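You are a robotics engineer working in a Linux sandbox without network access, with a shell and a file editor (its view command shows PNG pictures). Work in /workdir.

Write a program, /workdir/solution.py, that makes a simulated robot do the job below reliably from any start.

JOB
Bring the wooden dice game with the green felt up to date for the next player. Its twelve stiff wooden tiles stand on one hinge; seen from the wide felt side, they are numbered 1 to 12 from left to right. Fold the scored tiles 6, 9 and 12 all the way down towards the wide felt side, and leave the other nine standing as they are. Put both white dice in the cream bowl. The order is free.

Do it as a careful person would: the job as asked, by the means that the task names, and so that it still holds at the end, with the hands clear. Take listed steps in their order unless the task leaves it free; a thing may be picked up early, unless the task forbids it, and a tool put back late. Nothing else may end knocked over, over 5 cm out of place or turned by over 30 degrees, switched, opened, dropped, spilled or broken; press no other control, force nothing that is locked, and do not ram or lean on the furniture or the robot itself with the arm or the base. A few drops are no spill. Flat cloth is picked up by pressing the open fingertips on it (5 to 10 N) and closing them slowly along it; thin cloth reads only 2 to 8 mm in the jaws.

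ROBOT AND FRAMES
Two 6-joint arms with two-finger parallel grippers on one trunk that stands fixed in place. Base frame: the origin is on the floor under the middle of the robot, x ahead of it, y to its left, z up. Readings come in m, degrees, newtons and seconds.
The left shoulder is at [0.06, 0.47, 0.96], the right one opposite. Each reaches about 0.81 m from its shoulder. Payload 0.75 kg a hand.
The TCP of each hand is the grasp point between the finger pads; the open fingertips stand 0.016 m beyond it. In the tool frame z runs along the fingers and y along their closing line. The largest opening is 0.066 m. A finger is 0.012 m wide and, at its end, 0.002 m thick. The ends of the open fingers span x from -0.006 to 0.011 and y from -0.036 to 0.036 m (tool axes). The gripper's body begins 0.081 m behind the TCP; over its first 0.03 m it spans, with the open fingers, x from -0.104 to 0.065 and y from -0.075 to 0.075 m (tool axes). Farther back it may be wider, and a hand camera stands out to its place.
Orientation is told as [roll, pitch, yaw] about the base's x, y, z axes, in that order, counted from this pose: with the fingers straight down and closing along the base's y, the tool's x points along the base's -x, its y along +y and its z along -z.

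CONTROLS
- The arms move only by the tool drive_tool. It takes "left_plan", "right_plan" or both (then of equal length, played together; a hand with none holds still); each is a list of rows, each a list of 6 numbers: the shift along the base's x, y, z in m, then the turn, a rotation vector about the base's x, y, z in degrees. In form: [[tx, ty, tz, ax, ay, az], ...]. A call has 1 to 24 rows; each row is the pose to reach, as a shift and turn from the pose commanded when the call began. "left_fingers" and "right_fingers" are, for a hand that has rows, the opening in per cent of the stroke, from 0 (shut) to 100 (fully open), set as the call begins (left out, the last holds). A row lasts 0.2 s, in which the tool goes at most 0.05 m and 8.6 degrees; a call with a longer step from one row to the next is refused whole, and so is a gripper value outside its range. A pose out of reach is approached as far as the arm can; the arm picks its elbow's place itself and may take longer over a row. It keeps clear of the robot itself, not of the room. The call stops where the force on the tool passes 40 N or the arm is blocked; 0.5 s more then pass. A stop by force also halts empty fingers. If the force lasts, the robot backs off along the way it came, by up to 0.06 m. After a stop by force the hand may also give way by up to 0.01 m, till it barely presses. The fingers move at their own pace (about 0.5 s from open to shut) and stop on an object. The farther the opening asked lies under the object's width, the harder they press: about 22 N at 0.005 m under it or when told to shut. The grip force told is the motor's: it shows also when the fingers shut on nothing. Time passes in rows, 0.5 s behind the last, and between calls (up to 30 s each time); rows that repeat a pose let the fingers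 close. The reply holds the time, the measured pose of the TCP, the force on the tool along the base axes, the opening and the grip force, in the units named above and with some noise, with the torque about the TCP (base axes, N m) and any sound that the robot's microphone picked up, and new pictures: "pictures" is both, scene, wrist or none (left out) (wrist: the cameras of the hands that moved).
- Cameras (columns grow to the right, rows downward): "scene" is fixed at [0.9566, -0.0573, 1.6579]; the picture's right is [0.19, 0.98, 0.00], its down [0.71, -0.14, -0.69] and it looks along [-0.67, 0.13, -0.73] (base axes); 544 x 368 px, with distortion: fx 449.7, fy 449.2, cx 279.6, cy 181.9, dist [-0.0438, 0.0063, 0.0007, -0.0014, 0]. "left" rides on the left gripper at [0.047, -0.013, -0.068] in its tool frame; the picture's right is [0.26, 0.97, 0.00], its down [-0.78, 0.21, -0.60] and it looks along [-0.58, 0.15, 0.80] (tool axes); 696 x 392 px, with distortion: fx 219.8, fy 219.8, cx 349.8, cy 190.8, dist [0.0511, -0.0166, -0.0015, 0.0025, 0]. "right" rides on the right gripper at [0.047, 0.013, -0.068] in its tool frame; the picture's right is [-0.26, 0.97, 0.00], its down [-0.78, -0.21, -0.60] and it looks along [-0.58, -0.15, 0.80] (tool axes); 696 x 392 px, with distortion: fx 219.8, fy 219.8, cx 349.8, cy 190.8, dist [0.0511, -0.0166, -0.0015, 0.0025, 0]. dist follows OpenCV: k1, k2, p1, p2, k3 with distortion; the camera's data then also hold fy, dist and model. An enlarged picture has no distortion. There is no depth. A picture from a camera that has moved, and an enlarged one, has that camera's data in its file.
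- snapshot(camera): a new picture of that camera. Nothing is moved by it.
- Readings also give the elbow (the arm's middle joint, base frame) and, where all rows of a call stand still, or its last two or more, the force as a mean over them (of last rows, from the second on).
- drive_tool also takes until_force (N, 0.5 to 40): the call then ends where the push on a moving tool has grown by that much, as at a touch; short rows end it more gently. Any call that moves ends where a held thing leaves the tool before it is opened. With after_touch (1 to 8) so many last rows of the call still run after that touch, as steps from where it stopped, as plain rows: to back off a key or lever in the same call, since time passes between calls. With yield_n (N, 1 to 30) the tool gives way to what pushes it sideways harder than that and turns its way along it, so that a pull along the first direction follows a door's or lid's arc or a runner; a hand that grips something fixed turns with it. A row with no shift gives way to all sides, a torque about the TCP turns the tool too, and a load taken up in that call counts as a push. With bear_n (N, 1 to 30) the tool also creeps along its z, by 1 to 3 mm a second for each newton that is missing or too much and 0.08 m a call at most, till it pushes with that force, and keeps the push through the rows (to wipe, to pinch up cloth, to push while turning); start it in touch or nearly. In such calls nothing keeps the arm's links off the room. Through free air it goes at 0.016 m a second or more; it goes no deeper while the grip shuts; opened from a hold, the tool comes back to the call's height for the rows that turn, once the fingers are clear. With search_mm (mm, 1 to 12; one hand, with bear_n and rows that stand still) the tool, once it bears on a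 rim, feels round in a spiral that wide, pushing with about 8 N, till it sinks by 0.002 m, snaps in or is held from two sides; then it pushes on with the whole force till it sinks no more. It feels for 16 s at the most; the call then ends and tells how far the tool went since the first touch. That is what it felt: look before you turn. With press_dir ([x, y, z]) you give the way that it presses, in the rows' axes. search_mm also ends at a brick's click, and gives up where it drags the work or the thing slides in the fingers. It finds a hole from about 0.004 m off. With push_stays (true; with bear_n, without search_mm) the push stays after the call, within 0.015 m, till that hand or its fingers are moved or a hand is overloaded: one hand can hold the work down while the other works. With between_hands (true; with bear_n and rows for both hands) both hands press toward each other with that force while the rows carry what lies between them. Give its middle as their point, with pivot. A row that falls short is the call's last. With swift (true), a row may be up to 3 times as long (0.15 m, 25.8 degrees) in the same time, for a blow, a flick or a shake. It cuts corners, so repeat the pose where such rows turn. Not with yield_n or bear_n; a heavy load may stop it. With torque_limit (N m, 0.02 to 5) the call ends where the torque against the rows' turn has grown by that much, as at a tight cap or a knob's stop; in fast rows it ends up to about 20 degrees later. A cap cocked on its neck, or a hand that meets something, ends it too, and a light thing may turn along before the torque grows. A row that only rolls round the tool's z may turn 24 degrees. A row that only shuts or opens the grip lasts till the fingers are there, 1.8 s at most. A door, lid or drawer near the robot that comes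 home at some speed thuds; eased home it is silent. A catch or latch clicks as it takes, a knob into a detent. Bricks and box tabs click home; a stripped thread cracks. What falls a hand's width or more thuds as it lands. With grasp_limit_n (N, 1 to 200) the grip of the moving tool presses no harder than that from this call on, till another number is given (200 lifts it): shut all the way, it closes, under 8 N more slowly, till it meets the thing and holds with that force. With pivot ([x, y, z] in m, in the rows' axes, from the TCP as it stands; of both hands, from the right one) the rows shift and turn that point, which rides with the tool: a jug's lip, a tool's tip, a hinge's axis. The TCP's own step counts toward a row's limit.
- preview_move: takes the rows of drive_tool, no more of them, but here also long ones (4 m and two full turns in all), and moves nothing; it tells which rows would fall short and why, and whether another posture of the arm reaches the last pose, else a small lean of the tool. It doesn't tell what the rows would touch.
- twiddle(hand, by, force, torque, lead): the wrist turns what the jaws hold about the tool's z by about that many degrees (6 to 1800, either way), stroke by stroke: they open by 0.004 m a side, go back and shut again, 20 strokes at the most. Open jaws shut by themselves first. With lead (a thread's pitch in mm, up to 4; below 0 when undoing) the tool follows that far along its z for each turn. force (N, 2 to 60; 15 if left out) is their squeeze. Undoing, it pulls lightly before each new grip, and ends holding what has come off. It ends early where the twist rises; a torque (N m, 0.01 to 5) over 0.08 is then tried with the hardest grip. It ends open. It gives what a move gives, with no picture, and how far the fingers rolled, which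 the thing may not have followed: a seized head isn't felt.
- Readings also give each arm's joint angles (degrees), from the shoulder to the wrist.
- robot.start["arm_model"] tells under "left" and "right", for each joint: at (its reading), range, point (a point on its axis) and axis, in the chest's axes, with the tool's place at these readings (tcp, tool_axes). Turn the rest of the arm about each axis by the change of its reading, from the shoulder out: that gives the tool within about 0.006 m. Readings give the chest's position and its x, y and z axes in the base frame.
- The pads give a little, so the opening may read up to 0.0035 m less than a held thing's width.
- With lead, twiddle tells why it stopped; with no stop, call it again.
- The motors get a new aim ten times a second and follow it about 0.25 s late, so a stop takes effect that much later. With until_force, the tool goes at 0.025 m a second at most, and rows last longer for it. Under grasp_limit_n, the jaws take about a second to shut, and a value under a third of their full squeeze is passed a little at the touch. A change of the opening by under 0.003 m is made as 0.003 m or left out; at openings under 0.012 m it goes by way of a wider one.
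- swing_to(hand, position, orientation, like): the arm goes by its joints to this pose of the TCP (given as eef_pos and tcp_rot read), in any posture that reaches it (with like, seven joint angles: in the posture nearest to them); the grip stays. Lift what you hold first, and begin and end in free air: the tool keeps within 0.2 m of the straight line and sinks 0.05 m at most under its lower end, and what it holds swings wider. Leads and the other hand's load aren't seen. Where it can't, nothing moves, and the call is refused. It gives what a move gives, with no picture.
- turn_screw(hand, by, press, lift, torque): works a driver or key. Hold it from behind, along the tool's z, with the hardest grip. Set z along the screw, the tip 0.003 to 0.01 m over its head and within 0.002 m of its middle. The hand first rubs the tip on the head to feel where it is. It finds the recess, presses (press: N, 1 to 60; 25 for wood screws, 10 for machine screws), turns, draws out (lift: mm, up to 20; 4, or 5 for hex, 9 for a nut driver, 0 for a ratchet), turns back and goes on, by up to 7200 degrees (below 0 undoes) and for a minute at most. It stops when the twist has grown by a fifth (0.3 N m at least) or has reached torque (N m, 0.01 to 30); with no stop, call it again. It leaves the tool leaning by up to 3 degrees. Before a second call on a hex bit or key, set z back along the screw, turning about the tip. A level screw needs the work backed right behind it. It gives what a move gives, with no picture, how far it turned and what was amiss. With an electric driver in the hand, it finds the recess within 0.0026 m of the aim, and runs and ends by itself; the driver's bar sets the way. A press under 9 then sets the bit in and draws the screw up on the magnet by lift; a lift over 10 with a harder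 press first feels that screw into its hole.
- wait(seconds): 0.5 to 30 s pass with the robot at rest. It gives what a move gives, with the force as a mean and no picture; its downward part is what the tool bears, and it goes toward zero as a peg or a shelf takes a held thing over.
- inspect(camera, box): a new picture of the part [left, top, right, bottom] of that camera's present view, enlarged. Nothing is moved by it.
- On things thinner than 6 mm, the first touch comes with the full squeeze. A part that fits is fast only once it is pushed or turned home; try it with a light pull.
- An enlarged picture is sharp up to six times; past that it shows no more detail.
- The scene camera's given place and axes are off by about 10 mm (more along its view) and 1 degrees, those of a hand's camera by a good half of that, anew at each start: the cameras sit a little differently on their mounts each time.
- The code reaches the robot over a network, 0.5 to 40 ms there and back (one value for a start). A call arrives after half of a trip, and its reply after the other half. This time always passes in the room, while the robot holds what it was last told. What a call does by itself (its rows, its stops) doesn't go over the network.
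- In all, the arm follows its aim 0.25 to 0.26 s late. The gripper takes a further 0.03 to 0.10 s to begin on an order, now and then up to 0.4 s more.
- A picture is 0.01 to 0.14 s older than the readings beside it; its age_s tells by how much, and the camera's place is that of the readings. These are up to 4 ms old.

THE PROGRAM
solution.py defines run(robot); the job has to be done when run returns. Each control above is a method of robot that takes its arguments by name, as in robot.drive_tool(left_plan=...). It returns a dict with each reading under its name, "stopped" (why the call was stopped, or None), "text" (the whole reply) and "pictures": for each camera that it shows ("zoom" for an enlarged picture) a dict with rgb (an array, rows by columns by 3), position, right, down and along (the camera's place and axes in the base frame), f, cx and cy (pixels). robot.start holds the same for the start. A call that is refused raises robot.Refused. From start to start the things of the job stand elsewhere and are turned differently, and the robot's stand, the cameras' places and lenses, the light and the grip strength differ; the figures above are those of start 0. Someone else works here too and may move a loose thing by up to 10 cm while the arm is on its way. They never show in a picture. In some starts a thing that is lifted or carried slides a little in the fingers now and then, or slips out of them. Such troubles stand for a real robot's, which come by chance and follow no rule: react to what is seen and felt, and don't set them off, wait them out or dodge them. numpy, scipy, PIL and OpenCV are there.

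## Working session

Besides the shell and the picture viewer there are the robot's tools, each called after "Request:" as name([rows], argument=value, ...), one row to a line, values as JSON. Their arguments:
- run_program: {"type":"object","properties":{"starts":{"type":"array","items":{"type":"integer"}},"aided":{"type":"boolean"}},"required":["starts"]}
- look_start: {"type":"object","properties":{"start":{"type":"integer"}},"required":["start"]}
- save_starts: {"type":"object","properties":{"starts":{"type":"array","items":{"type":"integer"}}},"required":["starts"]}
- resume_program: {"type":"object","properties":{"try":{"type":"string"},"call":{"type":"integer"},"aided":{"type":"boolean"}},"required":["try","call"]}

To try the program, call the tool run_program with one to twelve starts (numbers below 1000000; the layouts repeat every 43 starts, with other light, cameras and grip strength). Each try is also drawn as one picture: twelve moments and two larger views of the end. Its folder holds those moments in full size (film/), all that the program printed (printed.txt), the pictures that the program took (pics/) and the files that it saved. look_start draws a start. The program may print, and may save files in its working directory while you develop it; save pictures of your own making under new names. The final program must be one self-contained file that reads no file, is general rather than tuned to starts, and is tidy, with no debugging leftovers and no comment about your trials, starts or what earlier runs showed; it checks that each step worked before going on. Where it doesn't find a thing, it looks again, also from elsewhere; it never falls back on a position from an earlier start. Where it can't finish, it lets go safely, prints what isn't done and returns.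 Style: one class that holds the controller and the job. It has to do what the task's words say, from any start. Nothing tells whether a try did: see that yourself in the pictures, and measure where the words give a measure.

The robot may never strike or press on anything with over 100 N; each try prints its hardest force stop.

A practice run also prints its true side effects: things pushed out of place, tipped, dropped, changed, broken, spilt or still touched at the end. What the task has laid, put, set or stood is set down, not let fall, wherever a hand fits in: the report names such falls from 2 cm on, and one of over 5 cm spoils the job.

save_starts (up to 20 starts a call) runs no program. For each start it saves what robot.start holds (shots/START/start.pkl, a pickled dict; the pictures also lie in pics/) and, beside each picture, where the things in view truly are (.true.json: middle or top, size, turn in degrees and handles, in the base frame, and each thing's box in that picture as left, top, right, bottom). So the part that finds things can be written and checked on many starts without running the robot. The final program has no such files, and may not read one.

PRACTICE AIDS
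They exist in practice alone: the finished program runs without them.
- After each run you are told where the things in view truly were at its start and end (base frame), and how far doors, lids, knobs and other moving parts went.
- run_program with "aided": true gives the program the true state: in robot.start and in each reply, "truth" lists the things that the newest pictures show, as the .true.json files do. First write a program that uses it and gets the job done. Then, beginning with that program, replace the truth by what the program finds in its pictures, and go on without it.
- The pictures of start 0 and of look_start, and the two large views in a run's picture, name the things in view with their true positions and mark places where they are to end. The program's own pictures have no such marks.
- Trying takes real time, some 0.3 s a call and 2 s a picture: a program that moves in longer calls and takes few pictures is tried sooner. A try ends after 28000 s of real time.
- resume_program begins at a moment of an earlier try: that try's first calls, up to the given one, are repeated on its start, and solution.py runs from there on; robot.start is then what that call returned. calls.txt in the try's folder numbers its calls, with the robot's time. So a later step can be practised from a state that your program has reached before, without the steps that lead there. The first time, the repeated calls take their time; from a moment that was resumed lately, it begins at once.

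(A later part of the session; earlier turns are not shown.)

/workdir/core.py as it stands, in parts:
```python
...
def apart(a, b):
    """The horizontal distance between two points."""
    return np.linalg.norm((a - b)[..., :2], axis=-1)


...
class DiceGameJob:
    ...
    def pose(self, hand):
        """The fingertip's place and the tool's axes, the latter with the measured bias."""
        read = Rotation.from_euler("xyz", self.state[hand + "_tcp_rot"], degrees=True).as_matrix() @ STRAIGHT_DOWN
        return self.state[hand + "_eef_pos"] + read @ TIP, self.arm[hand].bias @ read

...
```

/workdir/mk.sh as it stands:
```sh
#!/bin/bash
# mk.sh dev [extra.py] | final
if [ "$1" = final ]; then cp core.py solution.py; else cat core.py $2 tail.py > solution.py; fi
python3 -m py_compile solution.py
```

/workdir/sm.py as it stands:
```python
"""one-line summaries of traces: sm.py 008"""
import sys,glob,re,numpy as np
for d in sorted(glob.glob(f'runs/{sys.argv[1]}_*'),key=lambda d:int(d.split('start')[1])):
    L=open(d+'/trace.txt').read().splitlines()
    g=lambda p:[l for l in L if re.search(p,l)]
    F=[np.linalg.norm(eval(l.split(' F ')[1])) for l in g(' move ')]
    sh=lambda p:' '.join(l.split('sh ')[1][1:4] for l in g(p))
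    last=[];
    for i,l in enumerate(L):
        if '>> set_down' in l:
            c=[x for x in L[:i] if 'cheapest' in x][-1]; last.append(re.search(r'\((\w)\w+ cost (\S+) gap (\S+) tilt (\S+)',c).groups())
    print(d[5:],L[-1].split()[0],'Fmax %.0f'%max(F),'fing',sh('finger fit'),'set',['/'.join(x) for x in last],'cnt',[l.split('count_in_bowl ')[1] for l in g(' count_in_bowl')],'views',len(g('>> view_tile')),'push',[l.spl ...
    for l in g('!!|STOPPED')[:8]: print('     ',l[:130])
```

Request:
run_program(starts=[7,15,16,19,21,22,24,26,28,29])

```text
start 7: the program ran to its end; ended at 191 s after 185 calls; force stops 0; side effects: none; picture: runs/018_start7/film.png
truly, at the start (base frame, m): number twelve tile middle [0.34, -0.04, 0.967], turned to -0.0 degrees (shut 0.0, open 120.0); number nine tile middle [0.34, -0.118, 0.967], turned to -0.0 degrees (shut 0.0, open 120.0); number six tile middle [0.34, -0.196, 0.967], turned to -0.0 degrees (shut 0.0, open 120.0); dice middle [0.311, 0.106, 0.928], turned 94.0 degrees; bowl middle [0.437, 0.097, 0.951], turned -58.0 degrees; dice middle [0.298, 0.289, 0.928], turned -142.0 degrees; number seven tile middle [0.34, -0.17, 0.967], turned to -0.0 degrees (shut 0.0, open 120.0); number five tile middle [0.34, -0.222, 0.967], turned to -0.0 degrees (shut 0.0, open 120.0); number eight tile middle [0.34, -0.144, 0.967], turned to -0.0 degrees (shut 0.0, open 120.0); number four tile middle [0.34, -0.248, 0.967], turned to -0.0 degrees (shut 0.0, open 120.0); number three tile middle [0.34, -0.274, 0.967], turned to -0.0 degrees (shut 0.0, open 120.0); number ten tile middle [0.34, -0.092, 0.967], turned to -0.0 degrees (shut 0.0, open 120.0); number two tile middle [0.34, -0.3, 0.967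], turned to -0.0 degrees (shut 0.0, open 120.0); number eleven tile middle [0.34, -0.066, 0.967], turned to -0.0 degrees (shut 0.0, open 120.0); number one tile middle [0.34, -0.326, 0.967], turned to -0.0 degrees (shut 0.0, open 120.0); dice game middle [0.417, -0.183, 0.937], turned 90.0 degrees
truly, at the end (base frame, m): number twelve tile middle [0.367, -0.04, 0.944], turned to 120.0 degrees (shut 0.0, open 120.0); number nine tile middle [0.367, -0.118, 0.944], turned to 120.0 degrees (shut 0.0, open 120.0); number six tile middle [0.367, -0.196, 0.944], turned to 120.0 degrees (shut 0.0, open 120.0); dice middle [0.423, 0.115, 0.935], turned 130.0 degrees; bowl middle [0.437, 0.097, 0.951], turned -58.0 degrees; dice middle [0.439, 0.102, 0.935], turned -161.0 degrees; number one tile middle [0.34, -0.326, 0.967], turned to -0.0 degrees (shut 0.0, open 120.0); number two tile middle [0.34, -0.3, 0.967], turned to -0.0 degrees (shut 0.0, open 120.0); number three tile middle [0.34, -0.274, 0.967], turned to -0.0 degrees (shut 0.0, open 120.0); number four tile middle [0.34, -0.248, 0.967], turned to -0.0 degrees (shut 0.0, open 120.0); number five tile middle [0.34, -0.222, 0.967], turned to -0.0 degrees (shut 0.0, open 120.0); number seven tile middle [0.34, -0.17, 0.967], turned to -0.0 degrees (shut 0.0, open 120.0); number eight tile middle [0.34, -0.144, 0.967], turned to -0.0 degrees (shut 0.0, open 120.0); dice game middle [0.417, -0.183, 0.937], turned 90.0 degrees; number ten tile middle [0.34, -0.092, 0.967], turned to -0.0 degrees (shut 0.0, open 120.0); spoon middle [0.639, -0.29, 0.923], turned 98.0 degrees
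truly, parts that move: number twelve tile turns from 0 (shut) to 120 (open) degrees: -0 at the start, -0 to 120 on the way, 120 at the end; number nine tile turns from 0 (shut) to 120 (open) degrees: -0 at the start, -0 to 120 on the way, 120 at the end; number six tile turns from 0 (shut) to 120 (open) degrees: -0 at the start, -0 to 120 on the way, 120 at the end; number seven tile turns from 0 (shut) to 120 (open) degrees: -0 at the start, -0 to -0 on the way, -0 at the end; number five tile turns from 0 (shut) to 120 (open) degrees: -0 at the start, -0 to -0 on the way, -0 at the end; number eight tile turns from 0 (shut) to 120 (open) degrees: -0 at the start, -0 to -0 on the way, -0 at the end; number four tile turns from 0 (shut) to 120 (open) degrees: -0 at the start, -0 to -0 on the way, -0 at the end; number three tile turns from 0 (shut) to 120 (open) degrees: -0 at the start, -0 to -0 on the way, -0 at the end
Trouble: the die is not where it was seen
Done.

start 15: the program ran to its end; ended at 186 s after 165 calls; force stops 0; side effects: none; picture: runs/018_start15/film.png
truly, at the start (base frame, m): number twelve tile middle [0.436, -0.09, 0.967], turned to -0.0 degrees (shut 0.0, open 120.0); number nine tile middle [0.436, -0.168, 0.967], turned to -0.0 degrees (shut 0.0, open 120.0); number six tile middle [0.436, -0.246, 0.967], turned to -0.0 degrees (shut 0.0, open 120.0); dice middle [0.369, 0.064, 0.928], turned 92.0 degrees; bowl middle [0.557, 0.021, 0.951], turned 91.0 degrees; dice middle [0.434, 0.243, 0.928], turned -3.0 degrees; number eight tile middle [0.436, -0.194, 0.967], turned to -0.0 degrees (shut 0.0, open 120.0); number seven tile middle [0.436, -0.22, 0.967], turned to -0.0 degrees (shut 0.0, open 120.0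); number ten tile middle [0.436, -0.142, 0.967], turned to -0.0 degrees (shut 0.0, open 120.0); number eleven tile middle [0.436, -0.116, 0.967], turned to -0.0 degrees (shut 0.0, open 120.0); number five tile middle [0.436, -0.272, 0.967], turned to -0.0 degrees (shut 0.0, open 120.0); number four tile middle [0.436, -0.298, 0.967], turned to -0.0 degrees (shut 0.0, open 120.0); number three tile middle [0.436, -0.324, 0.967], turned to -0.0 degrees (shut 0.0, open 120.0); number two tile middle [0.436, -0.35, 0.967], turned to -0.0 degrees (shut 0.0, open 120.0); dice game middle [0.513, -0.233, 0.937], turned 90.0 degrees
truly, at the end (base frame, m): number twelve tile middle [0.463, -0.09, 0.944], turned to 120.0 degrees (shut 0.0, open 120.0); number nine tile middle [0.463, -0.168, 0.944], turned to 120.0 degrees (shut 0.0, open 120.0); number six tile middle [0.463, -0.246, 0.944], turned to 120.0 degrees (shut 0.0, open 120.0); dice middle [0.562, 0.016, 0.935], turned 152.0 degrees; bowl middle [0.55, 0.025, 0.951], turned 86.0 degrees; dice middle [0.543, 0.01, 0.935], turned -2.0 degrees; number one tile middle [0.436, -0.376, 0.967], turned to -0.0 degrees (shut 0.0, open 120.0); number two tile middle [0.436, -0.35, 0.967], turned to -0.0 degrees (shut 0.0, open 120.0); number three tile middle [0.436, -0.324, 0.967], turned to -0.0 degrees (shut 0.0, open 120.0); number four tile middle [0.436, -0.298, 0.967], turned to -0.0 degrees (shut 0.0, open 120.0); number five tile middle [0.436, -0.272, 0.967], turned to -0.0 degrees (shut 0.0, open 120.0); number seven tile middle [0.436, -0.22, 0.967], turned to -0.0 degrees (shut 0.0, open 120.0); number eight tile middle [0.436, -0.194, 0.967], turned to -0.0 degrees (shut 0.0, open 120.0); dice game middle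 [0.513, -0.233, 0.937], turned 90.0 degrees; number ten tile middle [0.436, -0.142, 0.967], turned to -0.0 degrees (shut 0.0, open 120.0); number eleven tile middle [0.436, -0.116, 0.967], turned to -0.0 degrees (shut 0.0, open 120.0)
truly, parts that move: number twelve tile turns from 0 (shut) to 120 (open) degrees: -0 at the start, -0 to 120 on the way, 120 at the end; number nine tile turns from 0 (shut) to 120 (open) degrees: -0 at the start, -0 to 120 on the way, 120 at the end; number six tile turns from 0 (shut) to 120 (open) degrees: -0 at the start, -0 to 120 on the way, 120 at the end; number eight tile turns from 0 (shut) to 120 (open) degrees: -0 at the start, -0 to -0 on the way, -0 at the end; number seven tile turns from 0 (shut) to 120 (open) degrees: -0 at the start, -0 to -0 on the way, -0 at the end; number ten tile turns from 0 (shut) to 120 (open) degrees: -0 at the start, -0 to -0 on the way, -0 at the end; number eleven tile turns from 0 (shut) to 120 (open) degrees: -0 at the start, -0 to -0 on the way, -0 at the end; number five tile turns from 0 (shut) to 120 (open) degrees: -0 at the start, -0 to -0 on the way, -0 at the end
Done.

start 16: the program ran to its end; ended at 175 s after 164 calls; force stops 0; side effects: none; picture: runs/018_start16/film.png
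truly, at the start (base frame, m): number twelve tile middle [0.473, -0.091, 0.967], turned to -0.0 degrees (shut 0.0, open 120.0); number nine tile middle [0.473, -0.169, 0.967], turned to -0.0 degrees (shut 0.0, open 120.0); number six tile middle [0.473, -0.247, 0.967], turned to -0.0 degrees (shut 0.0, open 120.0); dice middle [0.403, 0.07, 0.928], turned 171.0 degrees; bowl middle [0.577, 0.074, 0.951], turned 151.0 degrees; dice middle [0.376, 0.035, 0.928], turned 73.0 degrees; number eight tile middle [0.473, -0.195, 0.967], turned to -0.0 degrees (shut 0.0, open 120.0); number seven tile middle [0.473, -0.221, 0.967], turned to -0.0 degrees (shut 0.0, open 120.0); number ten tile middle [0.473, -0.143, 0.967], turned to -0.0 degrees (shut 0.0, open 120.0); number five tile middle [0.473, -0.273, 0.967], turned to -0.0 degrees (shut 0.0, open 120.0); number eleven tile middle [0.473, -0.117, 0.967], turned to -0.0 degrees (shut 0.0, open 120.0); number four tile middle [0.473, -0.299, 0.967], turned to -0.0 degrees (shut 0.0, open 120.0); number three tile middle [0.473, -0.325, 0.967], turned to -0.0 degrees (shut 0.0, open 120.0); number two tile middle [0.473, -0.351, 0.967], turned to -0.0 degrees (shut 0.0, open 120.0); number one tile middle [0.473, -0.377, 0.967], turned to -0.0 degrees (shut 0.0, open 120.0); dice game middle [0.55, -0.234, 0.937], turned 90.0 degrees
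truly, at the end (base frame, m): number twelve tile middle [0.5, -0.091, 0.944], turned to 120.0 degrees (shut 0.0, open 120.0); number nine tile middle [0.5, -0.169, 0.944], turned to 120.0 degrees (shut 0.0, open 120.0); number six tile middle [0.5, -0.247, 0.944], turned to 120.0 degrees (shut 0.0, open 120.0); dice middle [0.588, 0.076, 0.935], turned -131.0 degrees; bowl middle [0.577, 0.076, 0.951], turned 153.0 degrees; dice middle [0.57, 0.084, 0.935], turned 81.0 degrees; number one tile middle [0.473, -0.377, 0.967], turned to -0.0 degrees (shut 0.0, open 120.0); number two tile middle [0.473, -0.351, 0.967], turned to -0.0 degrees (shut 0.0, open 120.0); number three tile middle [0.473, -0.325, 0.967], turned to -0.0 degrees (shut 0.0, open 120.0); number four tile middle [0.473, -0.299, 0.967], turned to -0.0 degrees (shut 0.0, open 120.0); number five tile middle [0.473, -0.273, 0.967], turned to -0.0 degrees (shut 0.0, open 120.0); number seven tile middle [0.473, -0.221, 0.967], turned to -0.0 degrees (shut 0.0, open 120.0); number eight tile middle [0.473, -0.195, 0.967], turned to -0.0 degrees (shut 0.0, open 120.0); dice game middle [0.55, -0.234, 0.937], turned 90.0 degrees; number ten tile middle [0.473, -0.143, 0.967], turned to -0.0 degrees (shut 0.0, open 120.0); number eleven tile middle [0.473, -0.117, 0.967], turned to -0.0 degrees (shut 0.0, open 120.0)
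truly, parts that move: number twelve tile turns from 0 (shut) to 120 (open) degrees: -0 at the start, -0 to 120 on the way, 120 at the end; number nine tile turns from 0 (shut) to 120 (open) degrees: -0 at the start, -0 to 120 on the way, 120 at the end; number six tile turns from 0 (shut) to 120 (open) degrees: -0 at the start, -0 to 120 on the way, 120 at the end; number eight tile turns from 0 (shut) to 120 (open) degrees: -0 at the start, -0 to -0 on the way, -0 at the end; number seven tile turns from 0 (shut) to 120 (open) degrees: -0 at the start, -0 to -0 on the way, -0 at the end; number ten tile turns from 0 (shut) to 120 (open) degrees: -0 at the start, -0 to -0 on the way, -0 at the end; number five tile turns from 0 (shut) to 120 (open) degrees: -0 at the start, -0 to -0 on the way, -0 at the end; number eleven tile turns from 0 (shut) to 120 (open) degrees: -0 at the start, -0 to -0 on the way, -0 at the end
Done.

start 19: the program ran to its end; ended at 208 s after 201 calls; force stops 0; side effects: none; picture: runs/018_start19/film.png
truly, at the start (base frame, m): number twelve tile middle [0.351, -0.14, 0.967], turned to -0.0 degrees (shut 0.0, open 120.0); number nine tile middle [0.351, -0.218, 0.967], turned to -0.0 degrees (shut 0.0, open 120.0); number six tile middle [0.351, -0.296, 0.967], turned to -0.0 degrees (shut 0.0, open 120.0); dice middle [0.291, -0.17, 0.928], turned -153.0 degrees; bowl middle [0.448, 0.067, 0.951], turned 40.0 degrees; dice middle [0.295, 0.131, 0.928], turned 155.0 degrees; number seven tile middle [0.351, -0.27, 0.967], turned to -0.0 degrees (shut 0.0, open 120.0); number five tile middle [0.351, -0.322, 0.967], turned to -0.0 degrees (shut 0.0, open 120.0); number eight tile middle [0.351, -0.244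, 0.967], turned to -0.0 degrees (shut 0.0, open 120.0); number four tile middle [0.351, -0.348, 0.967], turned to -0.0 degrees (shut 0.0, open 120.0); number three tile middle [0.351, -0.374, 0.967], turned to -0.0 degrees (shut 0.0, open 120.0); number ten tile middle [0.351, -0.192, 0.967], turned to -0.0 degrees (shut 0.0, open 120.0); number two tile middle [0.351, -0.4, 0.967], turned to -0.0 degrees (shut 0.0, open 120.0); number eleven tile middle [0.351, -0.166, 0.967], turned to -0.0 degrees (shut 0.0, open 120.0); number one tile middle [0.351, -0.426, 0.967], turned to -0.0 degrees (shut 0.0, open 120.0); dice game middle [0.428, -0.283, 0.937], turned 90.0 degrees
truly, at the end (base frame, m): number twelve tile middle [0.378, -0.14, 0.944], turned to 120.0 degrees (shut 0.0, open 120.0); number nine tile middle [0.378, -0.218, 0.944], turned to 120.0 degrees (shut 0.0, open 120.0); number six tile middle [0.378, -0.296, 0.944], turned to 120.0 degrees (shut 0.0, open 120.0); dice middle [0.446, 0.052, 0.935], turned -81.0 degrees; bowl middle [0.448, 0.067, 0.951], turned 40.0 degrees; dice middle [0.439, 0.075, 0.935], turned 148.0 degrees; number one tile middle [0.351, -0.426, 0.967], turned to -0.0 degrees (shut 0.0, open 120.0); number two tile middle [0.351, -0.4, 0.967], turned to -0.0 degrees (shut 0.0, open 120.0); number three tile middle [0.351, -0.374, 0.967], turned to -0.0 degrees (shut 0.0, open 120.0); number four tile middle [0.351, -0.348, 0.967], turned to -0.0 degrees (shut 0.0, open 120.0); number five tile middle [0.351, -0.322, 0.967], turned to -0.0 degrees (shut 0.0, open 120.0); number seven tile middle [0.351, -0.27, 0.967], turned to -0.0 degrees (shut 0.0, open 120.0); number eight tile middle [0.351, -0.244, 0.967], turned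 to -0.0 degrees (shut 0.0, open 120.0); dice game middle [0.428, -0.283, 0.937], turned 90.0 degrees; number ten tile middle [0.351, -0.192, 0.967], turned to -0.0 degrees (shut 0.0, open 120.0); number eleven tile middle [0.351, -0.166, 0.967], turned to -0.0 degrees (shut 0.0, open 120.0)
truly, parts that move: number twelve tile turns from 0 (shut) to 120 (open) degrees: -0 at the start, -0 to 120 on the way, 120 at the end; number nine tile turns from 0 (shut) to 120 (open) degrees: -0 at the start, -0 to 120 on the way, 120 at the end; number six tile turns from 0 (shut) to 120 (open) degrees: -0 at the start, -0 to 120 on the way, 120 at the end; number seven tile turns from 0 (shut) to 120 (open) degrees: -0 at the start, -0 to -0 on the way, -0 at the end; number five tile turns from 0 (shut) to 120 (open) degrees: -0 at the start, -0 to -0 on the way, -0 at the end; number eight tile turns from 0 (shut) to 120 (open) degrees: -0 at the start, -0 to -0 on the way, -0 at the end; number four tile turns from 0 (shut) to 120 (open) degrees: -0 at the start, -0 to -0 on the way, -0 at the end; number three tile turns from 0 (shut) to 120 (open) degrees: -0 at the start, -0 to -0 on the way, -0 at the end
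Trouble: the die is not where it was seen
Done.

start 21: the program ran to its end; ended at 172 s after 163 calls; force stops 0; side effects: none; picture: runs/018_start21/film.png
truly, at the start (base frame, m): number twelve tile middle [0.473, -0.227, 0.967], turned to -0.0 degrees (shut 0.0, open 120.0); number nine tile middle [0.473, -0.305, 0.967], turned to -0.0 degrees (shut 0.0, open 120.0); number six tile middle [0.473, -0.383, 0.967], turned to -0.0 degrees (shut 0.0, open 120.0); dice middle [0.355, -0.05, 0.928], turned 14.0 degrees; bowl middle [0.531, 0.068, 0.951], turned 90.0 degrees; dice middle [0.393, -0.037, 0.928], turned -150.0 degrees; number seven tile middle [0.473, -0.357, 0.967], turned to -0.0 degrees (shut 0.0, open 120.0); number five tile middle [0.473, -0.409, 0.967], turned to -0.0 degrees (shut 0.0, open 120.0); number eight tile middle [0.473, -0.331, 0.967], turned to -0.0 degrees (shut 0.0, open 120.0); number four tile middle [0.473, -0.435, 0.967], turned to -0.0 degrees (shut 0.0, open 120.0); number three tile middle [0.473, -0.461, 0.967], turned to -0.0 degrees (shut 0.0, open 120.0); number ten tile middle [0.473, -0.279, 0.967], turned to -0.0 degrees (shut 0.0, open 120.0); number two tile middle [0.473, -0.487, 0.967], turned to -0.0 degrees (shut 0.0, open 120.0); number eleven tile middle [0.473, -0.253, 0.967], turned to -0.0 degrees (shut 0.0, open 120.0); number one tile middle [0.473, -0.513, 0.967], turned to -0.0 degrees (shut 0.0, open 120.0); dice game middle [0.55, -0.37, 0.937], turned 90.0 degrees
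truly, at the end (base frame, m): number twelve tile middle [0.5, -0.227, 0.944], turned to 120.0 degrees (shut 0.0, open 120.0); number nine tile middle [0.5, -0.305, 0.944], turned to 120.0 degrees (shut 0.0, open 120.0); number six tile middle [0.5, -0.383, 0.944], turned to 120.0 degrees (shut 0.0, open 120.0); dice middle [0.519, 0.083, 0.935], turned 48.0 degrees; bowl middle [0.531, 0.068, 0.951], turned 90.0 degrees; dice middle [0.538, 0.071, 0.935], turned -135.0 degrees; number three tile middle [0.473, -0.461, 0.967], turned to -0.0 degrees (shut 0.0, open 120.0); number two tile middle [0.473, -0.487, 0.967], turned to -0.0 degrees (shut 0.0, open 120.0); number four tile middle [0.473, -0.435, 0.967], turned to -0.0 degrees (shut 0.0, open 120.0); number one tile middle [0.473, -0.513, 0.967], turned to -0.0 degrees (shut 0.0, open 120.0); number five tile middle [0.473, -0.409, 0.967], turned to -0.0 degrees (shut 0.0, open 120.0); number seven tile middle [0.473, -0.357, 0.967], turned to -0.0 degrees (shut 0.0, open 120.0); number eight tile middle [0.473, -0.331, 0.967], turned to -0.0 degrees (shut 0.0, open 120.0); number ten tile middle [0.473, -0.279, 0.967], turned to -0.0 degrees (shut 0.0, open 120.0); number eleven tile middle [0.473, -0.253, 0.967], turned to -0.0 degrees (shut 0.0, open 120.0); dice game middle [0.55, -0.37, 0.937], turned 90.0 degrees
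truly, parts that move: number twelve tile turns from 0 (shut) to 120 (open) degrees: -0 at the start, -0 to 120 on the way, 120 at the end; number nine tile turns from 0 (shut) to 120 (open) degrees: -0 at the start, -0 to 120 on the way, 120 at the end; number six tile turns from 0 (shut) to 120 (open) degrees: -0 at the start, -0 to 120 on the way, 120 at the end; number seven tile turns from 0 (shut) to 120 (open) degrees: -0 at the start, -0 to -0 on the way, -0 at the end; number five tile turns from 0 (shut) to 120 (open) degrees: -0 at the start, -0 to -0 on the way, -0 at the end; number eight tile turns from 0 (shut) to 120 (open) degrees: -0 at the start, -0 to -0 on the way, -0 at the end; number four tile turns from 0 (shut) to 120 (open) degrees: -0 at the start, -0 to -0 on the way, -0 at the end; number three tile turns from 0 (shut) to 120 (open) degrees: -0 at the start, -0 to -0 on the way, -0 at the end
Done.

start 22: the program ran to its end; ended at 196 s after 175 calls; force stops 0; side effects: none; picture: runs/018_start22/film.png
truly, at the start (base frame, m): number twelve tile middle [0.473, -0.134, 0.967], turned to -0.0 degrees (shut 0.0, open 120.0); number nine tile middle [0.473, -0.212, 0.967], turned to -0.0 degrees (shut 0.0, open 120.0); number six tile middle [0.473, -0.29, 0.967], turned to -0.0 degrees (shut 0.0, open 120.0); dice middle [0.367, -0.105, 0.928], turned 42.0 degrees; bowl middle [0.581, 0.047, 0.951], turned -90.0 degrees; dice middle [0.513, 0.147, 0.928], turned 60.0 degrees; number eight tile middle [0.473, -0.238, 0.967], turned to -0.0 degrees (shut 0.0, open 120.0); number ten tile middle [0.473, -0.186, 0.967], turned to -0.0 degrees (shut 0.0, open 120.0); number seven tile middle [0.473, -0.264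, 0.967], turned to -0.0 degrees (shut 0.0, open 120.0); number eleven tile middle [0.473, -0.16, 0.967], turned to -0.0 degrees (shut 0.0, open 120.0); number five tile middle [0.473, -0.316, 0.967], turned to -0.0 degrees (shut 0.0, open 120.0); number four tile middle [0.473, -0.342, 0.967], turned to -0.0 degrees (shut 0.0, open 120.0); number three tile middle [0.473, -0.368, 0.967], turned to -0.0 degrees (shut 0.0, open 120.0); number two tile middle [0.473, -0.394, 0.967], turned to -0.0 degrees (shut 0.0, open 120.0); number one tile middle [0.473, -0.42, 0.967], turned to -0.0 degrees (shut 0.0, open 120.0); dice game middle [0.55, -0.277, 0.937], turned 90.0 degrees
truly, at the end (base frame, m): number twelve tile middle [0.5, -0.134, 0.944], turned to 120.0 degrees (shut 0.0, open 120.0); number nine tile middle [0.5, -0.212, 0.944], turned to 120.0 degrees (shut 0.0, open 120.0); number six tile middle [0.5, -0.29, 0.944], turned to 120.0 degrees (shut 0.0, open 120.0); dice middle [0.595, 0.041, 0.935], turned 52.0 degrees; bowl middle [0.581, 0.048, 0.951], turned -89.0 degrees; dice middle [0.572, 0.035, 0.935], turned 78.0 degrees; number one tile middle [0.473, -0.42, 0.967], turned to -0.0 degrees (shut 0.0, open 120.0); number two tile middle [0.473, -0.394, 0.967], turned to -0.0 degrees (shut 0.0, open 120.0); number three tile middle [0.473, -0.368, 0.967], turned to -0.0 degrees (shut 0.0, open 120.0); number four tile middle [0.473, -0.342, 0.967], turned to -0.0 degrees (shut 0.0, open 120.0); number five tile middle [0.473, -0.316, 0.967], turned to -0.0 degrees (shut 0.0, open 120.0); number seven tile middle [0.473, -0.264, 0.967], turned to -0.0 degrees (shut 0.0, open 120.0); number eight tile middle [0.473, -0.238, 0.967], turned to -0.0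 degrees (shut 0.0, open 120.0); number ten tile middle [0.473, -0.186, 0.967], turned to -0.0 degrees (shut 0.0, open 120.0); dice game middle [0.55, -0.277, 0.937], turned 90.0 degrees; number eleven tile middle [0.473, -0.16, 0.967], turned to -0.0 degrees (shut 0.0, open 120.0)
truly, parts that move: number twelve tile turns from 0 (shut) to 120 (open) degrees: -0 at the start, -0 to 120 on the way, 120 at the end; number nine tile turns from 0 (shut) to 120 (open) degrees: -0 at the start, -0 to 120 on the way, 120 at the end; number six tile turns from 0 (shut) to 120 (open) degrees: -0 at the start, -0 to 120 on the way, 120 at the end; number eight tile turns from 0 (shut) to 120 (open) degrees: -0 at the start, -0 to -0 on the way, -0 at the end; number ten tile turns from 0 (shut) to 120 (open) degrees: -0 at the start, -0 to -0 on the way, -0 at the end; number seven tile turns from 0 (shut) to 120 (open) degrees: -0 at the start, -0 to -0 on the way, -0 at the end; number eleven tile turns from 0 (shut) to 120 (open) degrees: -0 at the start, -0 to -0 on the way, -0 at the end; number five tile turns from 0 (shut) to 120 (open) degrees: -0 at the start, -0 to -0 on the way, -0 at the end
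Done.

start 24: the program ran to its end; ended at 191 s after 180 calls; force stops 0; side effects: none; picture: runs/018_start24/film.png
truly, at the start (base frame, m): number twelve tile middle [0.456, -0.14, 0.967], turned to -0.0 degrees (shut 0.0, open 120.0); number nine tile middle [0.456, -0.218, 0.967], turned to -0.0 degrees (shut 0.0, open 120.0); number six tile middle [0.456, -0.296, 0.967], turned to -0.0 degrees (shut 0.0, open 120.0); dice middle [0.412, -0.026, 0.928], turned -43.0 degrees; bowl middle [0.525, 0.125, 0.951], turned -134.0 degrees; dice middle [0.37, -0.011, 0.928], turned 26.0 degrees; number seven tile middle [0.456, -0.27, 0.967], turned to -0.0 degrees (shut 0.0, open 120.0); number eight tile middle [0.456, -0.244, 0.967], turned to -0.0 degrees (shut 0.0, open 120.0); number five tile middle [0.456, -0.322, 0.967], turned to -0.0 degrees (shut 0.0, open 120.0); number four tile middle [0.456, -0.348, 0.967], turned to -0.0 degrees (shut 0.0, open 120.0); number ten tile middle [0.456, -0.192, 0.967], turned to -0.0 degrees (shut 0.0, open 120.0); number three tile middle [0.456, -0.374, 0.967], turned to -0.0 degrees (shut 0.0, open 120.0); number eleven tile middle [0.456, -0.166, 0.967], turned to -0.0 degrees (shut 0.0, open 120.0); number two tile middle [0.456, -0.4, 0.967], turned to -0.0 degrees (shut 0.0, open 120.0); number one tile middle [0.456, -0.426, 0.967], turned to -0.0 degrees (shut 0.0, open 120.0); dice game middle [0.533, -0.283, 0.937], turned 90.0 degrees
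truly, at the end (base frame, m): number twelve tile middle [0.483, -0.14, 0.944], turned to 120.0 degrees (shut 0.0, open 120.0); number nine tile middle [0.483, -0.218, 0.944], turned to 120.0 degrees (shut 0.0, open 120.0); number six tile middle [0.483, -0.296, 0.944], turned to 120.0 degrees (shut 0.0, open 120.0); dice middle [0.515, 0.13, 0.935], turned -34.0 degrees; bowl middle [0.525, 0.125, 0.951], turned -134.0 degrees; dice middle [0.546, 0.112, 0.935], turned 53.0 degrees; number one tile middle [0.456, -0.426, 0.967], turned to -0.0 degrees (shut 0.0, open 120.0); number two tile middle [0.456, -0.4, 0.967], turned to -0.0 degrees (shut 0.0, open 120.0); number three tile middle [0.456, -0.374, 0.967], turned to -0.0 degrees (shut 0.0, open 120.0); number four tile middle [0.456, -0.348, 0.967], turned to -0.0 degrees (shut 0.0, open 120.0); number five tile middle [0.456, -0.322, 0.967], turned to -0.0 degrees (shut 0.0, open 120.0); number seven tile middle [0.456, -0.27, 0.967], turned to -0.0 degrees (shut 0.0, open 120.0); number eight tile middle [0.456, -0.244, 0.967], turned to -0.0 degrees (shut 0.0, open 120.0); number ten tile middle [0.456, -0.192, 0.967], turned to -0.0 degrees (shut 0.0, open 120.0); dice game middle [0.533, -0.283, 0.937], turned 90.0 degrees; number eleven tile middle [0.456, -0.166, 0.967], turned to -0.0 degrees (shut 0.0, open 120.0)
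truly, parts that move: number twelve tile turns from 0 (shut) to 120 (open) degrees: -0 at the start, -0 to 120 on the way, 120 at the end; number nine tile turns from 0 (shut) to 120 (open) degrees: -0 at the start, -0 to 120 on the way, 120 at the end; number six tile turns from 0 (shut) to 120 (open) degrees: -0 at the start, -0 to 120 on the way, 120 at the end; number seven tile turns from 0 (shut) to 120 (open) degrees: -0 at the start, -0 to -0 on the way, -0 at the end; number eight tile turns from 0 (shut) to 120 (open) degrees: -0 at the start, -0 to -0 on the way, -0 at the end; number five tile turns from 0 (shut) to 120 (open) degrees: -0 at the start, -0 to -0 on the way, -0 at the end; number four tile turns from 0 (shut) to 120 (open) degrees: -0 at the start, -0 to -0 on the way, -0 at the end; number ten tile turns from 0 (shut) to 120 (open) degrees: -0 at the start, -0 to -0 on the way, -0 at the end
Trouble: the die is not where it was seen
Done.

start 26: the program ran to its end; ended at 186 s after 179 calls; force stops 0; side effects: none; picture: runs/018_start26/film.png
truly, at the start (base frame, m): number twelve tile middle [0.423, -0.241, 0.967], turned to -0.0 degrees (shut 0.0, open 120.0); number nine tile middle [0.423, -0.319, 0.967], turned to -0.0 degrees (shut 0.0, open 120.0); number six tile middle [0.423, -0.397, 0.967], turned to -0.0 degrees (shut 0.0, open 120.0); dice middle [0.318, -0.06, 0.928], turned 105.0 degrees; bowl middle [0.573, -0.116, 0.951], turned 89.0 degrees; dice middle [0.47, 0.094, 0.928], turned 148.0 degrees; number ten tile middle [0.423, -0.293, 0.967], turned to -0.0 degrees (shut 0.0, open 120.0); number eight tile middle [0.423, -0.345, 0.967], turned to -0.0 degrees (shut 0.0, open 120.0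); number eleven tile middle [0.423, -0.267, 0.967], turned to -0.0 degrees (shut 0.0, open 120.0); number seven tile middle [0.423, -0.371, 0.967], turned to -0.0 degrees (shut 0.0, open 120.0); number five tile middle [0.423, -0.423, 0.967], turned to -0.0 degrees (shut 0.0, open 120.0); number four tile middle [0.423, -0.449, 0.967], turned to -0.0 degrees (shut 0.0, open 120.0); number three tile middle [0.423, -0.475, 0.967], turned to -0.0 degrees (shut 0.0, open 120.0); number two tile middle [0.423, -0.501, 0.967], turned to -0.0 degrees (shut 0.0, open 120.0); number one tile middle [0.423, -0.527, 0.967], turned to -0.0 degrees (shut 0.0, open 120.0); dice game middle [0.5, -0.384, 0.937], turned 90.0 degrees
truly, at the end (base frame, m): number twelve tile middle [0.45, -0.241, 0.944], turned to 120.0 degrees (shut 0.0, open 120.0); number nine tile middle [0.45, -0.319, 0.944], turned to 120.0 degrees (shut 0.0, open 120.0); number six tile middle [0.45, -0.397, 0.944], turned to 120.0 degrees (shut 0.0, open 120.0); dice middle [0.578, -0.107, 0.935], turned 123.0 degrees; bowl middle [0.573, -0.116, 0.951], turned 89.0 degrees; dice middle [0.558, -0.128, 0.935], turned 123.0 degrees; number three tile middle [0.423, -0.475, 0.967], turned to -0.0 degrees (shut 0.0, open 120.0); number four tile middle [0.423, -0.449, 0.967], turned to -0.0 degrees (shut 0.0, open 120.0); number two tile middle [0.423, -0.501, 0.967], turned to -0.0 degrees (shut 0.0, open 120.0); number five tile middle [0.423, -0.423, 0.967], turned to -0.0 degrees (shut 0.0, open 120.0); number one tile middle [0.423, -0.527, 0.967], turned to -0.0 degrees (shut 0.0, open 120.0); number seven tile middle [0.423, -0.371, 0.967], turned to -0.0 degrees (shut 0.0, open 120.0); number eight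 tile middle [0.423, -0.345, 0.967], turned to -0.0 degrees (shut 0.0, open 120.0); number ten tile middle [0.423, -0.293, 0.967], turned to -0.0 degrees (shut 0.0, open 120.0); number eleven tile middle [0.423, -0.267, 0.967], turned to -0.0 degrees (shut 0.0, open 120.0); dice game middle [0.5, -0.384, 0.937], turned 90.0 degrees
truly, parts that move: number twelve tile turns from 0 (shut) to 120 (open) degrees: -0 at the start, -0 to 120 on the way, 120 at the end; number nine tile turns from 0 (shut) to 120 (open) degrees: -0 at the start, -0 to 120 on the way, 120 at the end; number six tile turns from 0 (shut) to 120 (open) degrees: -0 at the start, -0 to 120 on the way, 120 at the end; number ten tile turns from 0 (shut) to 120 (open) degrees: -0 at the start, -0 to -0 on the way, -0 at the end; number eight tile turns from 0 (shut) to 120 (open) degrees: -0 at the start, -0 to -0 on the way, -0 at the end; number eleven tile turns from 0 (shut) to 120 (open) degrees: -0 at the start, -0 to -0 on the way, -0 at the end; number seven tile turns from 0 (shut) to 120 (open) degrees: -0 at the start, -0 to -0 on the way, -0 at the end; number five tile turns from 0 (shut) to 120 (open) degrees: -0 at the start, -0 to -0 on the way, -0 at the end
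Done.

start 28: the program ran to its end; ended at 182 s after 163 calls; force stops 0; side effects: none; picture: runs/018_start28/film.png
truly, at the start (base frame, m): number twelve tile middle [0.412, -0.09, 0.967], turned to -0.0 degrees (shut 0.0, open 120.0); number nine tile middle [0.412, -0.168, 0.967], turned to -0.0 degrees (shut 0.0, open 120.0); number six tile middle [0.412, -0.246, 0.967], turned to -0.0 degrees (shut 0.0, open 120.0); dice middle [0.408, -0.018, 0.928], turned 78.0 degrees; bowl middle [0.484, 0.129, 0.951], turned 41.0 degrees; dice middle [0.364, 0.078, 0.928], turned 0.0 degrees; number eight tile middle [0.412, -0.194, 0.967], turned to -0.0 degrees (shut 0.0, open 120.0); number seven tile middle [0.412, -0.22, 0.967], turned to -0.0 degrees (shut 0.0, open 120.0); number ten tile middle [0.412, -0.142, 0.967], turned to -0.0 degrees (shut 0.0, open 120.0); number eleven tile middle [0.412, -0.116, 0.967], turned to -0.0 degrees (shut 0.0, open 120.0); number five tile middle [0.412, -0.272, 0.967], turned to -0.0 degrees (shut 0.0, open 120.0); number four tile middle [0.412, -0.298, 0.967], turned to -0.0 degrees (shut 0.0, open 120.0); number three tile middle [0.412, -0.324, 0.967], turned to -0.0 degrees (shut 0.0, open 120.0); number two tile middle [0.412, -0.35, 0.967], turned to -0.0 degrees (shut 0.0, open 120.0); number one tile middle [0.412, -0.376, 0.967], turned to -0.0 degrees (shut 0.0, open 120.0); dice game middle [0.489, -0.233, 0.937], turned 90.0 degrees
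truly, at the end (base frame, m): number twelve tile middle [0.439, -0.09, 0.944], turned to 120.0 degrees (shut 0.0, open 120.0); number nine tile middle [0.439, -0.168, 0.944], turned to 120.0 degrees (shut 0.0, open 120.0); number six tile middle [0.439, -0.246, 0.944], turned to 120.0 degrees (shut 0.0, open 120.0); dice middle [0.495, 0.119, 0.935], turned 38.0 degrees; bowl middle [0.484, 0.129, 0.951], turned 41.0 degrees; dice middle [0.48, 0.132, 0.935], turned 50.0 degrees; number one tile middle [0.412, -0.376, 0.967], turned to -0.0 degrees (shut 0.0, open 120.0); number two tile middle [0.412, -0.35, 0.967], turned to -0.0 degrees (shut 0.0, open 120.0); number three tile middle [0.412, -0.324, 0.967], turned to -0.0 degrees (shut 0.0, open 120.0); number four tile middle [0.412, -0.298, 0.967], turned to -0.0 degrees (shut 0.0, open 120.0); number five tile middle [0.412, -0.272, 0.967], turned to -0.0 degrees (shut 0.0, open 120.0); number seven tile middle [0.412, -0.22, 0.967], turned to -0.0 degrees (shut 0.0, open 120.0); number eight tile middle [0.412, -0.194, 0.967], turned to -0.0 degrees (shut 0.0, open 120.0); dice game middle [0.489, -0.233, 0.937], turned 90.0 degrees; number ten tile middle [0.412, -0.142, 0.967], turned to -0.0 degrees (shut 0.0, open 120.0); number eleven tile middle [0.412, -0.116, 0.967], turned to -0.0 degrees (shut 0.0, open 120.0)
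truly, parts that move: number twelve tile turns from 0 (shut) to 120 (open) degrees: -0 at the start, -0 to 120 on the way, 120 at the end; number nine tile turns from 0 (shut) to 120 (open) degrees: -0 at the start, -0 to 120 on the way, 120 at the end; number six tile turns from 0 (shut) to 120 (open) degrees: -0 at the start, -0 to 120 on the way, 120 at the end; number eight tile turns from 0 (shut) to 120 (open) degrees: -0 at the start, -0 to -0 on the way, -0 at the end; number seven tile turns from 0 (shut) to 120 (open) degrees: -0 at the start, -0 to -0 on the way, -0 at the end; number ten tile turns from 0 (shut) to 120 (open) degrees: -0 at the start, -0 to -0 on the way, -0 at the end; number eleven tile turns from 0 (shut) to 120 (open) degrees: -0 at the start, -0 to -0 on the way, -0 at the end; number five tile turns from 0 (shut) to 120 (open) degrees: -0 at the start, -0 to -0 on the way, -0 at the end
Done.

start 29: the program ran to its end; ended at 177 s after 167 calls; force stops 0; side effects: none; picture: runs/018_start29/film.png
truly, at the start (base frame, m): number twelve tile middle [0.373, -0.14, 0.967], turned to -0.0 degrees (shut 0.0, open 120.0); number nine tile middle [0.373, -0.218, 0.967], turned to -0.0 degrees (shut 0.0, open 120.0); number six tile middle [0.373, -0.296, 0.967], turned to -0.0 degrees (shut 0.0, open 120.0); dice middle [0.327, -0.059, 0.928], turned -160.0 degrees; bowl middle [0.455, 0.018, 0.951], turned -108.0 degrees; dice middle [0.33, 0.026, 0.928], turned 113.0 degrees; number three tile middle [0.373, -0.374, 0.967], turned to -0.0 degrees (shut 0.0, open 120.0); number two tile middle [0.373, -0.4, 0.967], turned to -0.0 degrees (shut 0.0, open 120.0); number four tile middle [0.373, -0.348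, 0.967], turned to -0.0 degrees (shut 0.0, open 120.0); number one tile middle [0.373, -0.426, 0.967], turned to -0.0 degrees (shut 0.0, open 120.0); number five tile middle [0.373, -0.322, 0.967], turned to -0.0 degrees (shut 0.0, open 120.0); number seven tile middle [0.373, -0.27, 0.967], turned to -0.0 degrees (shut 0.0, open 120.0); number eight tile middle [0.373, -0.244, 0.967], turned to -0.0 degrees (shut 0.0, open 120.0); number ten tile middle [0.373, -0.192, 0.967], turned to -0.0 degrees (shut 0.0, open 120.0); dice game middle [0.45, -0.283, 0.937], turned 90.0 degrees; number eleven tile middle [0.373, -0.166, 0.967], turned to -0.0 degrees (shut 0.0, open 120.0)
truly, at the end (base frame, m): number twelve tile middle [0.4, -0.14, 0.944], turned to 120.0 degrees (shut 0.0, open 120.0); number nine tile middle [0.4, -0.218, 0.944], turned to 120.0 degrees (shut 0.0, open 120.0); number six tile middle [0.4, -0.296, 0.944], turned to 120.0 degrees (shut 0.0, open 120.0); dice middle [0.459, 0.013, 0.935], turned -140.0 degrees; bowl middle [0.455, 0.018, 0.951], turned -108.0 degrees; dice middle [0.443, 0.031, 0.935], turned 132.0 degrees; number one tile middle [0.373, -0.426, 0.967], turned to -0.0 degrees (shut 0.0, open 120.0); number two tile middle [0.373, -0.4, 0.967], turned to -0.0 degrees (shut 0.0, open 120.0); number three tile middle [0.373, -0.374, 0.967], turned to -0.0 degrees (shut 0.0, open 120.0); number four tile middle [0.373, -0.348, 0.967], turned to -0.0 degrees (shut 0.0, open 120.0); number five tile middle [0.373, -0.322, 0.967], turned to -0.0 degrees (shut 0.0, open 120.0); number seven tile middle [0.373, -0.27, 0.967], turned to -0.0 degrees (shut 0.0, open 120.0); number eight tile middle [0.373, -0.244, 0.967], turned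 to -0.0 degrees (shut 0.0, open 120.0); dice game middle [0.45, -0.283, 0.937], turned 90.0 degrees; number ten tile middle [0.373, -0.192, 0.967], turned to -0.0 degrees (shut 0.0, open 120.0); number eleven tile middle [0.373, -0.166, 0.967], turned to -0.0 degrees (shut 0.0, open 120.0)
truly, parts that move: number twelve tile turns from 0 (shut) to 120 (open) degrees: -0 at the start, -0 to 120 on the way, 120 at the end; number nine tile turns from 0 (shut) to 120 (open) degrees: -0 at the start, -0 to 120 on the way, 120 at the end; number six tile turns from 0 (shut) to 120 (open) degrees: -0 at the start, -0 to 120 on the way, 120 at the end; number three tile turns from 0 (shut) to 120 (open) degrees: -0 at the start, -0 to -0 on the way, -0 at the end; number two tile turns from 0 (shut) to 120 (open) degrees: -0 at the start, -0 to -0 on the way, -0 at the end; number four tile turns from 0 (shut) to 120 (open) degrees: -0 at the start, -0 to -0 on the way, -0 at the end; number one tile turns from 0 (shut) to 120 (open) degrees: -0 at the start, -0 to -0 on the way, -0 at the end; number five tile turns from 0 (shut) to 120 (open) degrees: -0 at the start, -0 to -0 on the way, -0 at the end
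Done.
```

```bash
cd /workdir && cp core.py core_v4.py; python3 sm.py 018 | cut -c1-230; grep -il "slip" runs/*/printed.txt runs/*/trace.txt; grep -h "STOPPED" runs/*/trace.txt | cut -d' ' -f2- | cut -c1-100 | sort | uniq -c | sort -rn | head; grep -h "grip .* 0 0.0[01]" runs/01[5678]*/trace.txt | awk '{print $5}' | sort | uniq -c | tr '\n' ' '
```

```text
018_start7 185/57 Fmax 30 fing .99 .93 set ['l/0.4/14.6/6', 'l/2.5/8.7/6'] cnt ['1 -> 1', '2 -> 2'] views 5 push ['12', '9', '6'] failfit b0 g0 d9 reads 5
      27/12 !! pick RuntimeError('the die is not where it was seen')
018_start15 165/45 Fmax 34 fing .00 .94 set ['l/5.9/6.7/33', 'l/8.7/5.8/30'] cnt ['1 -> 1', '2 -> 2'] views 5 push ['12', '9', '6'] failfit b0 g0 d2 reads 5
018_start16 164/43 Fmax 35 fing .00 .94 set ['l/4.5/6.4/27', 'l/6.9/5.7/24'] cnt ['1 -> 1', '2 -> 2'] views 5 push ['12', '9', '6'] failfit b0 g0 d0 reads 5
018_start19 201/70 Fmax 34 fing .00 .78 .00 set ['l/0.7/11.1/12', 'r/8.2/5.7/24'] cnt ['1 -> 1', '2 -> 2'] views 5 push ['12', '9', '6'] failfit b0 g0 d18 reads 5
      35/15 !! pick RuntimeError('the die is not where it was seen')
018_start21 163/45 Fmax 30 fing .00 .90 set ['l/2.2/8.6/21', 'l/5.1/7.7/21'] cnt ['1 -> 1', '2 -> 2'] views 5 push ['12', '9', '6'] failfit b0 g0 d2 reads 5
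018_start22 175/52 Fmax 37 fing .00 .85 set ['l/5.9/6.7/33', 'l/8.7/5.8/30'] cnt ['1 -> 1', '2 -> 2'] views 5 push ['12', '9', '6'] failfit b0 g0 d8 reads 5
018_start24 180/51 Fmax 31 fing .99 .94 set ['l/1.0/9.1/15', 'l/2.7/9.0/21'] cnt ['1 -> 1', '2 -> 2'] views 5 push ['12', '9', '6'] failfit b0 g0 d3 reads 5
      32/14 !! pick RuntimeError('the die is not where it was seen')
018_start26 179/48 Fmax 33 fing .00 .76 .81 .00 set ['r/2.4/8.2/24', 'r/4.9/7.7/21'] cnt ['1 -> 1', '2 -> 2'] views 5 push ['12', '9', '6'] failfit b0 g0 d2 reads 6
018_start28 163/45 Fmax 32 fing .00 .85 set ['l/0.6/13.0/9', 'l/2.8/6.9/12'] cnt ['1 -> 1', '2 -> 2'] views 5 push ['12', '9', '6'] failfit b0 g0 d1 reads 5
018_start29 167/45 Fmax 29 fing .00 .93 set ['l/1.5/10.1/21', 'l/4.5/9.7/18'] cnt ['1 -> 1', '2 -> 2'] views 5 push ['12', '9', '6'] failfit b0 g0 d2 reads 5
      1 STOPPED stopped in row 2 (right hand): the force on the tool passed its limit at 40 N (the reading
      4 0.0147      22 0.0148      14 0.0149      23 0.015       3 0.0151 
```

```bash
cd /workdir && grep -v "die_ou\|fit_die\|game_o" runs/018_start15/trace.txt | awk '/>> put_in_bowl/{p=1} /count_in_bowl/{print; p=0} p' | cut -c1-160
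```

```text
38/16 >> put_in_bowl left
38/16 cheapest plan(left cost 5.4 gap 6.7 tilt 33 head -42 end [0.5605, 0.0216, 0.9468])
39/16       steer l [146.0, -7.0, -9.0] miss [0.8, -0.7, -12.4]
40/16       steer l [-1.0, 1.0, 12.0] miss [1.1, -2.2, 0.5]
40/16 move left [0.5173, 0.0603, 1.0361] err [1.1, -2.2, 0.5] el 54 F [0.0, -1.0, -8.0]
42/17     rim_ou fit([0.5556, 0.0236, 0.9181] yaw 0 skew [0.2, 0.5, 0.0] n 97 sh 1.00)
42/17 fit_bowl left True [0.5556, 0.0236, 0.9181]
43/18 pips_in_bowl []
43/18 cheapest plan(left cost 5.9 gap 6.7 tilt 33 head -42 end [0.5633, 0.0166, 0.9413])
43/18 move left [0.5176, 0.0578, 1.0361] err [0.7, 0.7, 1.7] el 54 F [0.0, -1.0, -7.0]
44/18       steer l [16.0, -16.0, -36.0] miss [-1.8, 2.2, -2.0]
44/18 move left [0.534, 0.043, 1.0021] err [-1.8, 2.2, -2.0] el 52 F [-19.0, 16.0, -7.0]
46/19     rim_ou fit([0.5556, 0.0232, 0.9177] yaw 0 skew [-0.1, 0.0, -0.0] n 78 sh 0.96)
46/19 fit_bowl left True [0.5556, 0.0232, 0.9177]
47/19       steer l [23.0, -21.0, -43.0] miss [-0.6, 2.4, -1.1]
47/19 move left [0.5552, 0.0235, 0.9577] err [-0.6, 2.4, -1.1] el 44 F [-19.0, 18.0, -4.0]
47/19 >> set_down left [0.5633, 0.0162, 0.9409]
48/19       steer l [9.0, -10.0, -16.0] miss [-0.5, -0.7, -1.1]
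48/19 move left [0.5633, 0.0162, 0.9409] err [-0.5, -0.7, -1.1] el 39 F [-22.0, 21.0, -6.0]
49/19 grip left 0.028 0.0278
50/19       steer l [-33.0, 30.0, 98.0] miss [0.1, -3.3, 3.1]
50/19 move left [0.53, 0.046, 1.0361] err [0.1, -3.3, 3.1] el 41 F [0.0, -0.0, -8.0]
51/19       steer l [-14.0, 17.0, 9.0] miss [3.8, -0.5, 4.9]
52/19       steer l [-4.0, 0.0, -5.0] miss [-1.5, 0.9, -1.0]
52/19 move left [0.5147, 0.06, 1.0477] err [-1.5, 0.9, -1.0] el 41 F [22.0, -19.0, 8.0]
53/19 grip left 0.066 0.0658
55/20     rim_ou fit([0.5551, 0.0243, 0.9185] yaw 0 skew [0.1, -0.1, -0.0] n 115 sh 1.00)
55/20 fit_bowl left True [0.5551, 0.0243, 0.9185]
56/21 pips_in_bowl [[2, 7], [2, 3], [8, 6], [3, -3], [4, -8], [16, -11]]
56/21 count_in_bowl 1 -> 1
79/29 >> put_in_bowl left
79/29 cheapest plan(left cost 5.9 gap 6.7 tilt 33 head -42 end [0.5629, 0.0173, 0.9417])
80/29       steer l [76.0, -179.0, -1.0] miss [2.4, 1.0, -7.0]
81/29       steer l [-2.0, -1.0, 7.0] miss [1.5, -1.7, -0.8]
81/29 move left [0.5173, 0.0583, 1.0361] err [1.5, -1.7, -0.8] el 52 F [1.0, -1.0, -8.0]
83/30     rim_ou fit([0.5548, 0.0236, 0.9183] yaw 0 skew [-0.3, -0.0, -0.0] n 95 sh 0.99)
83/30 fit_bowl left True [0.5548, 0.0236, 0.9183]
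84/31 pips_in_bowl [[7, 6], [1, 3], [3, 6], [3, -2], [4, -8], [17, -11]]
84/31 cheapest plan(left cost 8.7 gap 5.8 tilt 30 head -14 end [0.5458, 0.0102, 0.9454])
85/31       steer l [-11.0, -11.0, 0.0] miss [-1.3, 0.9, 0.6]
85/31 move left [0.5069, 0.0453, 1.0361] err [-1.2, 1.0, 0.6] el 46 F [-18.0, 19.0, -10.0]
86/31       steer l [16.0, -14.0, -35.0] miss [-0.5, 0.3, -0.5]
86/31 move left [0.5215, 0.0322, 1.0021] err [-0.5, 0.3, -0.5] el 44 F [-20.0, 18.0, -6.0]
88/32     rim_ou fit([0.5546, 0.0229, 0.9178] yaw 0 skew [-0.1, -0.2, -0.0] n 72 sh 0.94)
88/32 fit_bowl left True [0.5546, 0.0229, 0.9178]
89/32       steer l [17.0, -16.0, -39.0] miss [-1.3, 2.3, -1.8]
90/32       steer l [1.0, -2.0, 2.0] miss [0.8, 0.5, 0.2]
90/32 move left [0.5381, 0.0162, 0.9622] err [0.8, 0.5, 0.2] el 40 F [-22.0, 21.0, -6.0]
90/32 >> set_down left [0.5455, 0.0095, 0.9449]
91/32       steer l [7.0, -7.0, -17.0] miss [-2.1, 1.1, -1.5]
92/32       steer l [2.0, -1.0, 2.0] miss [0.4, -1.2, -0.2]
92/32 move left [0.5455, 0.0095, 0.9449] err [0.4, -1.2, -0.2] el 36 F [-23.0, 23.0, -7.0]
93/32 grip left 0.028 0.0278
94/32       steer l [-36.0, 34.0, 98.0] miss [1.8, -3.0, 5.4]
94/32 move left [0.5099, 0.043, 1.0361] err [1.8, -3.0, 5.4] el 40 F [9.0, -10.0, -2.0]
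95/32       steer l [2.0, 19.0, 7.0] miss [-0.5, 0.9, 4.0]
95/32 move left [0.5138, 0.0598, 1.0478] err [-0.6, 0.9, 4.0] el 40 F [24.0, -22.0, 11.0]
96/32 grip left 0.066 0.0658
98/33     rim_ou fit([0.5493, 0.0281, 0.9186] yaw 0 skew [0.1, 0.3, -0.0] n 119 sh 0.99)
98/33 fit_bowl left True [0.5493, 0.0281, 0.9186]
99/34 pips_in_bowl [[-3, -6], [-18, -8], [-14, -4], [-18, -15], [-14, -12], [-10, -8], [-8, -6], [-15, -19], 
99/34 count_in_bowl 2 -> 2
```

```bash
cd /workdir && cat > x3.py <<'EOF'

# experiment: true bowl place after every call near the bowl
_drive = DiceGameJob.drive
_last = [None]
def _drv(s, hand, rows, **o):
    _drive(s, hand, rows, **o)
    if s.bowl is not None and apart(s.pose(hand)[0], s.bowl) < 0.09:
        r = s.robot._r.snapshot(camera='scene')
        b = [t for t in r['truth'] if t['name'] == 'bowl']
        if b:
            c = np.array(b[0]['centre'])
            if _last[0] is not None and np.linalg.norm(c - _last[0]) > 0.0005:
                print('call', len(_LOG), 'rows', len(rows), np.round(np.array(rows[-1][:3]) * 1000), o, 'bowl moved', np.round((c - _last[0]) * 1000, 1), 'tip-bowl', np.round((s.pose(hand)[0] - s.bowl) * 1000))
            _last[0] = c
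DiceGameJob.drive = _drv
DiceGameJob.tend_tiles = lambda s: None
EOF
./mk.sh dev x3.py
```

```text
(no output)
```

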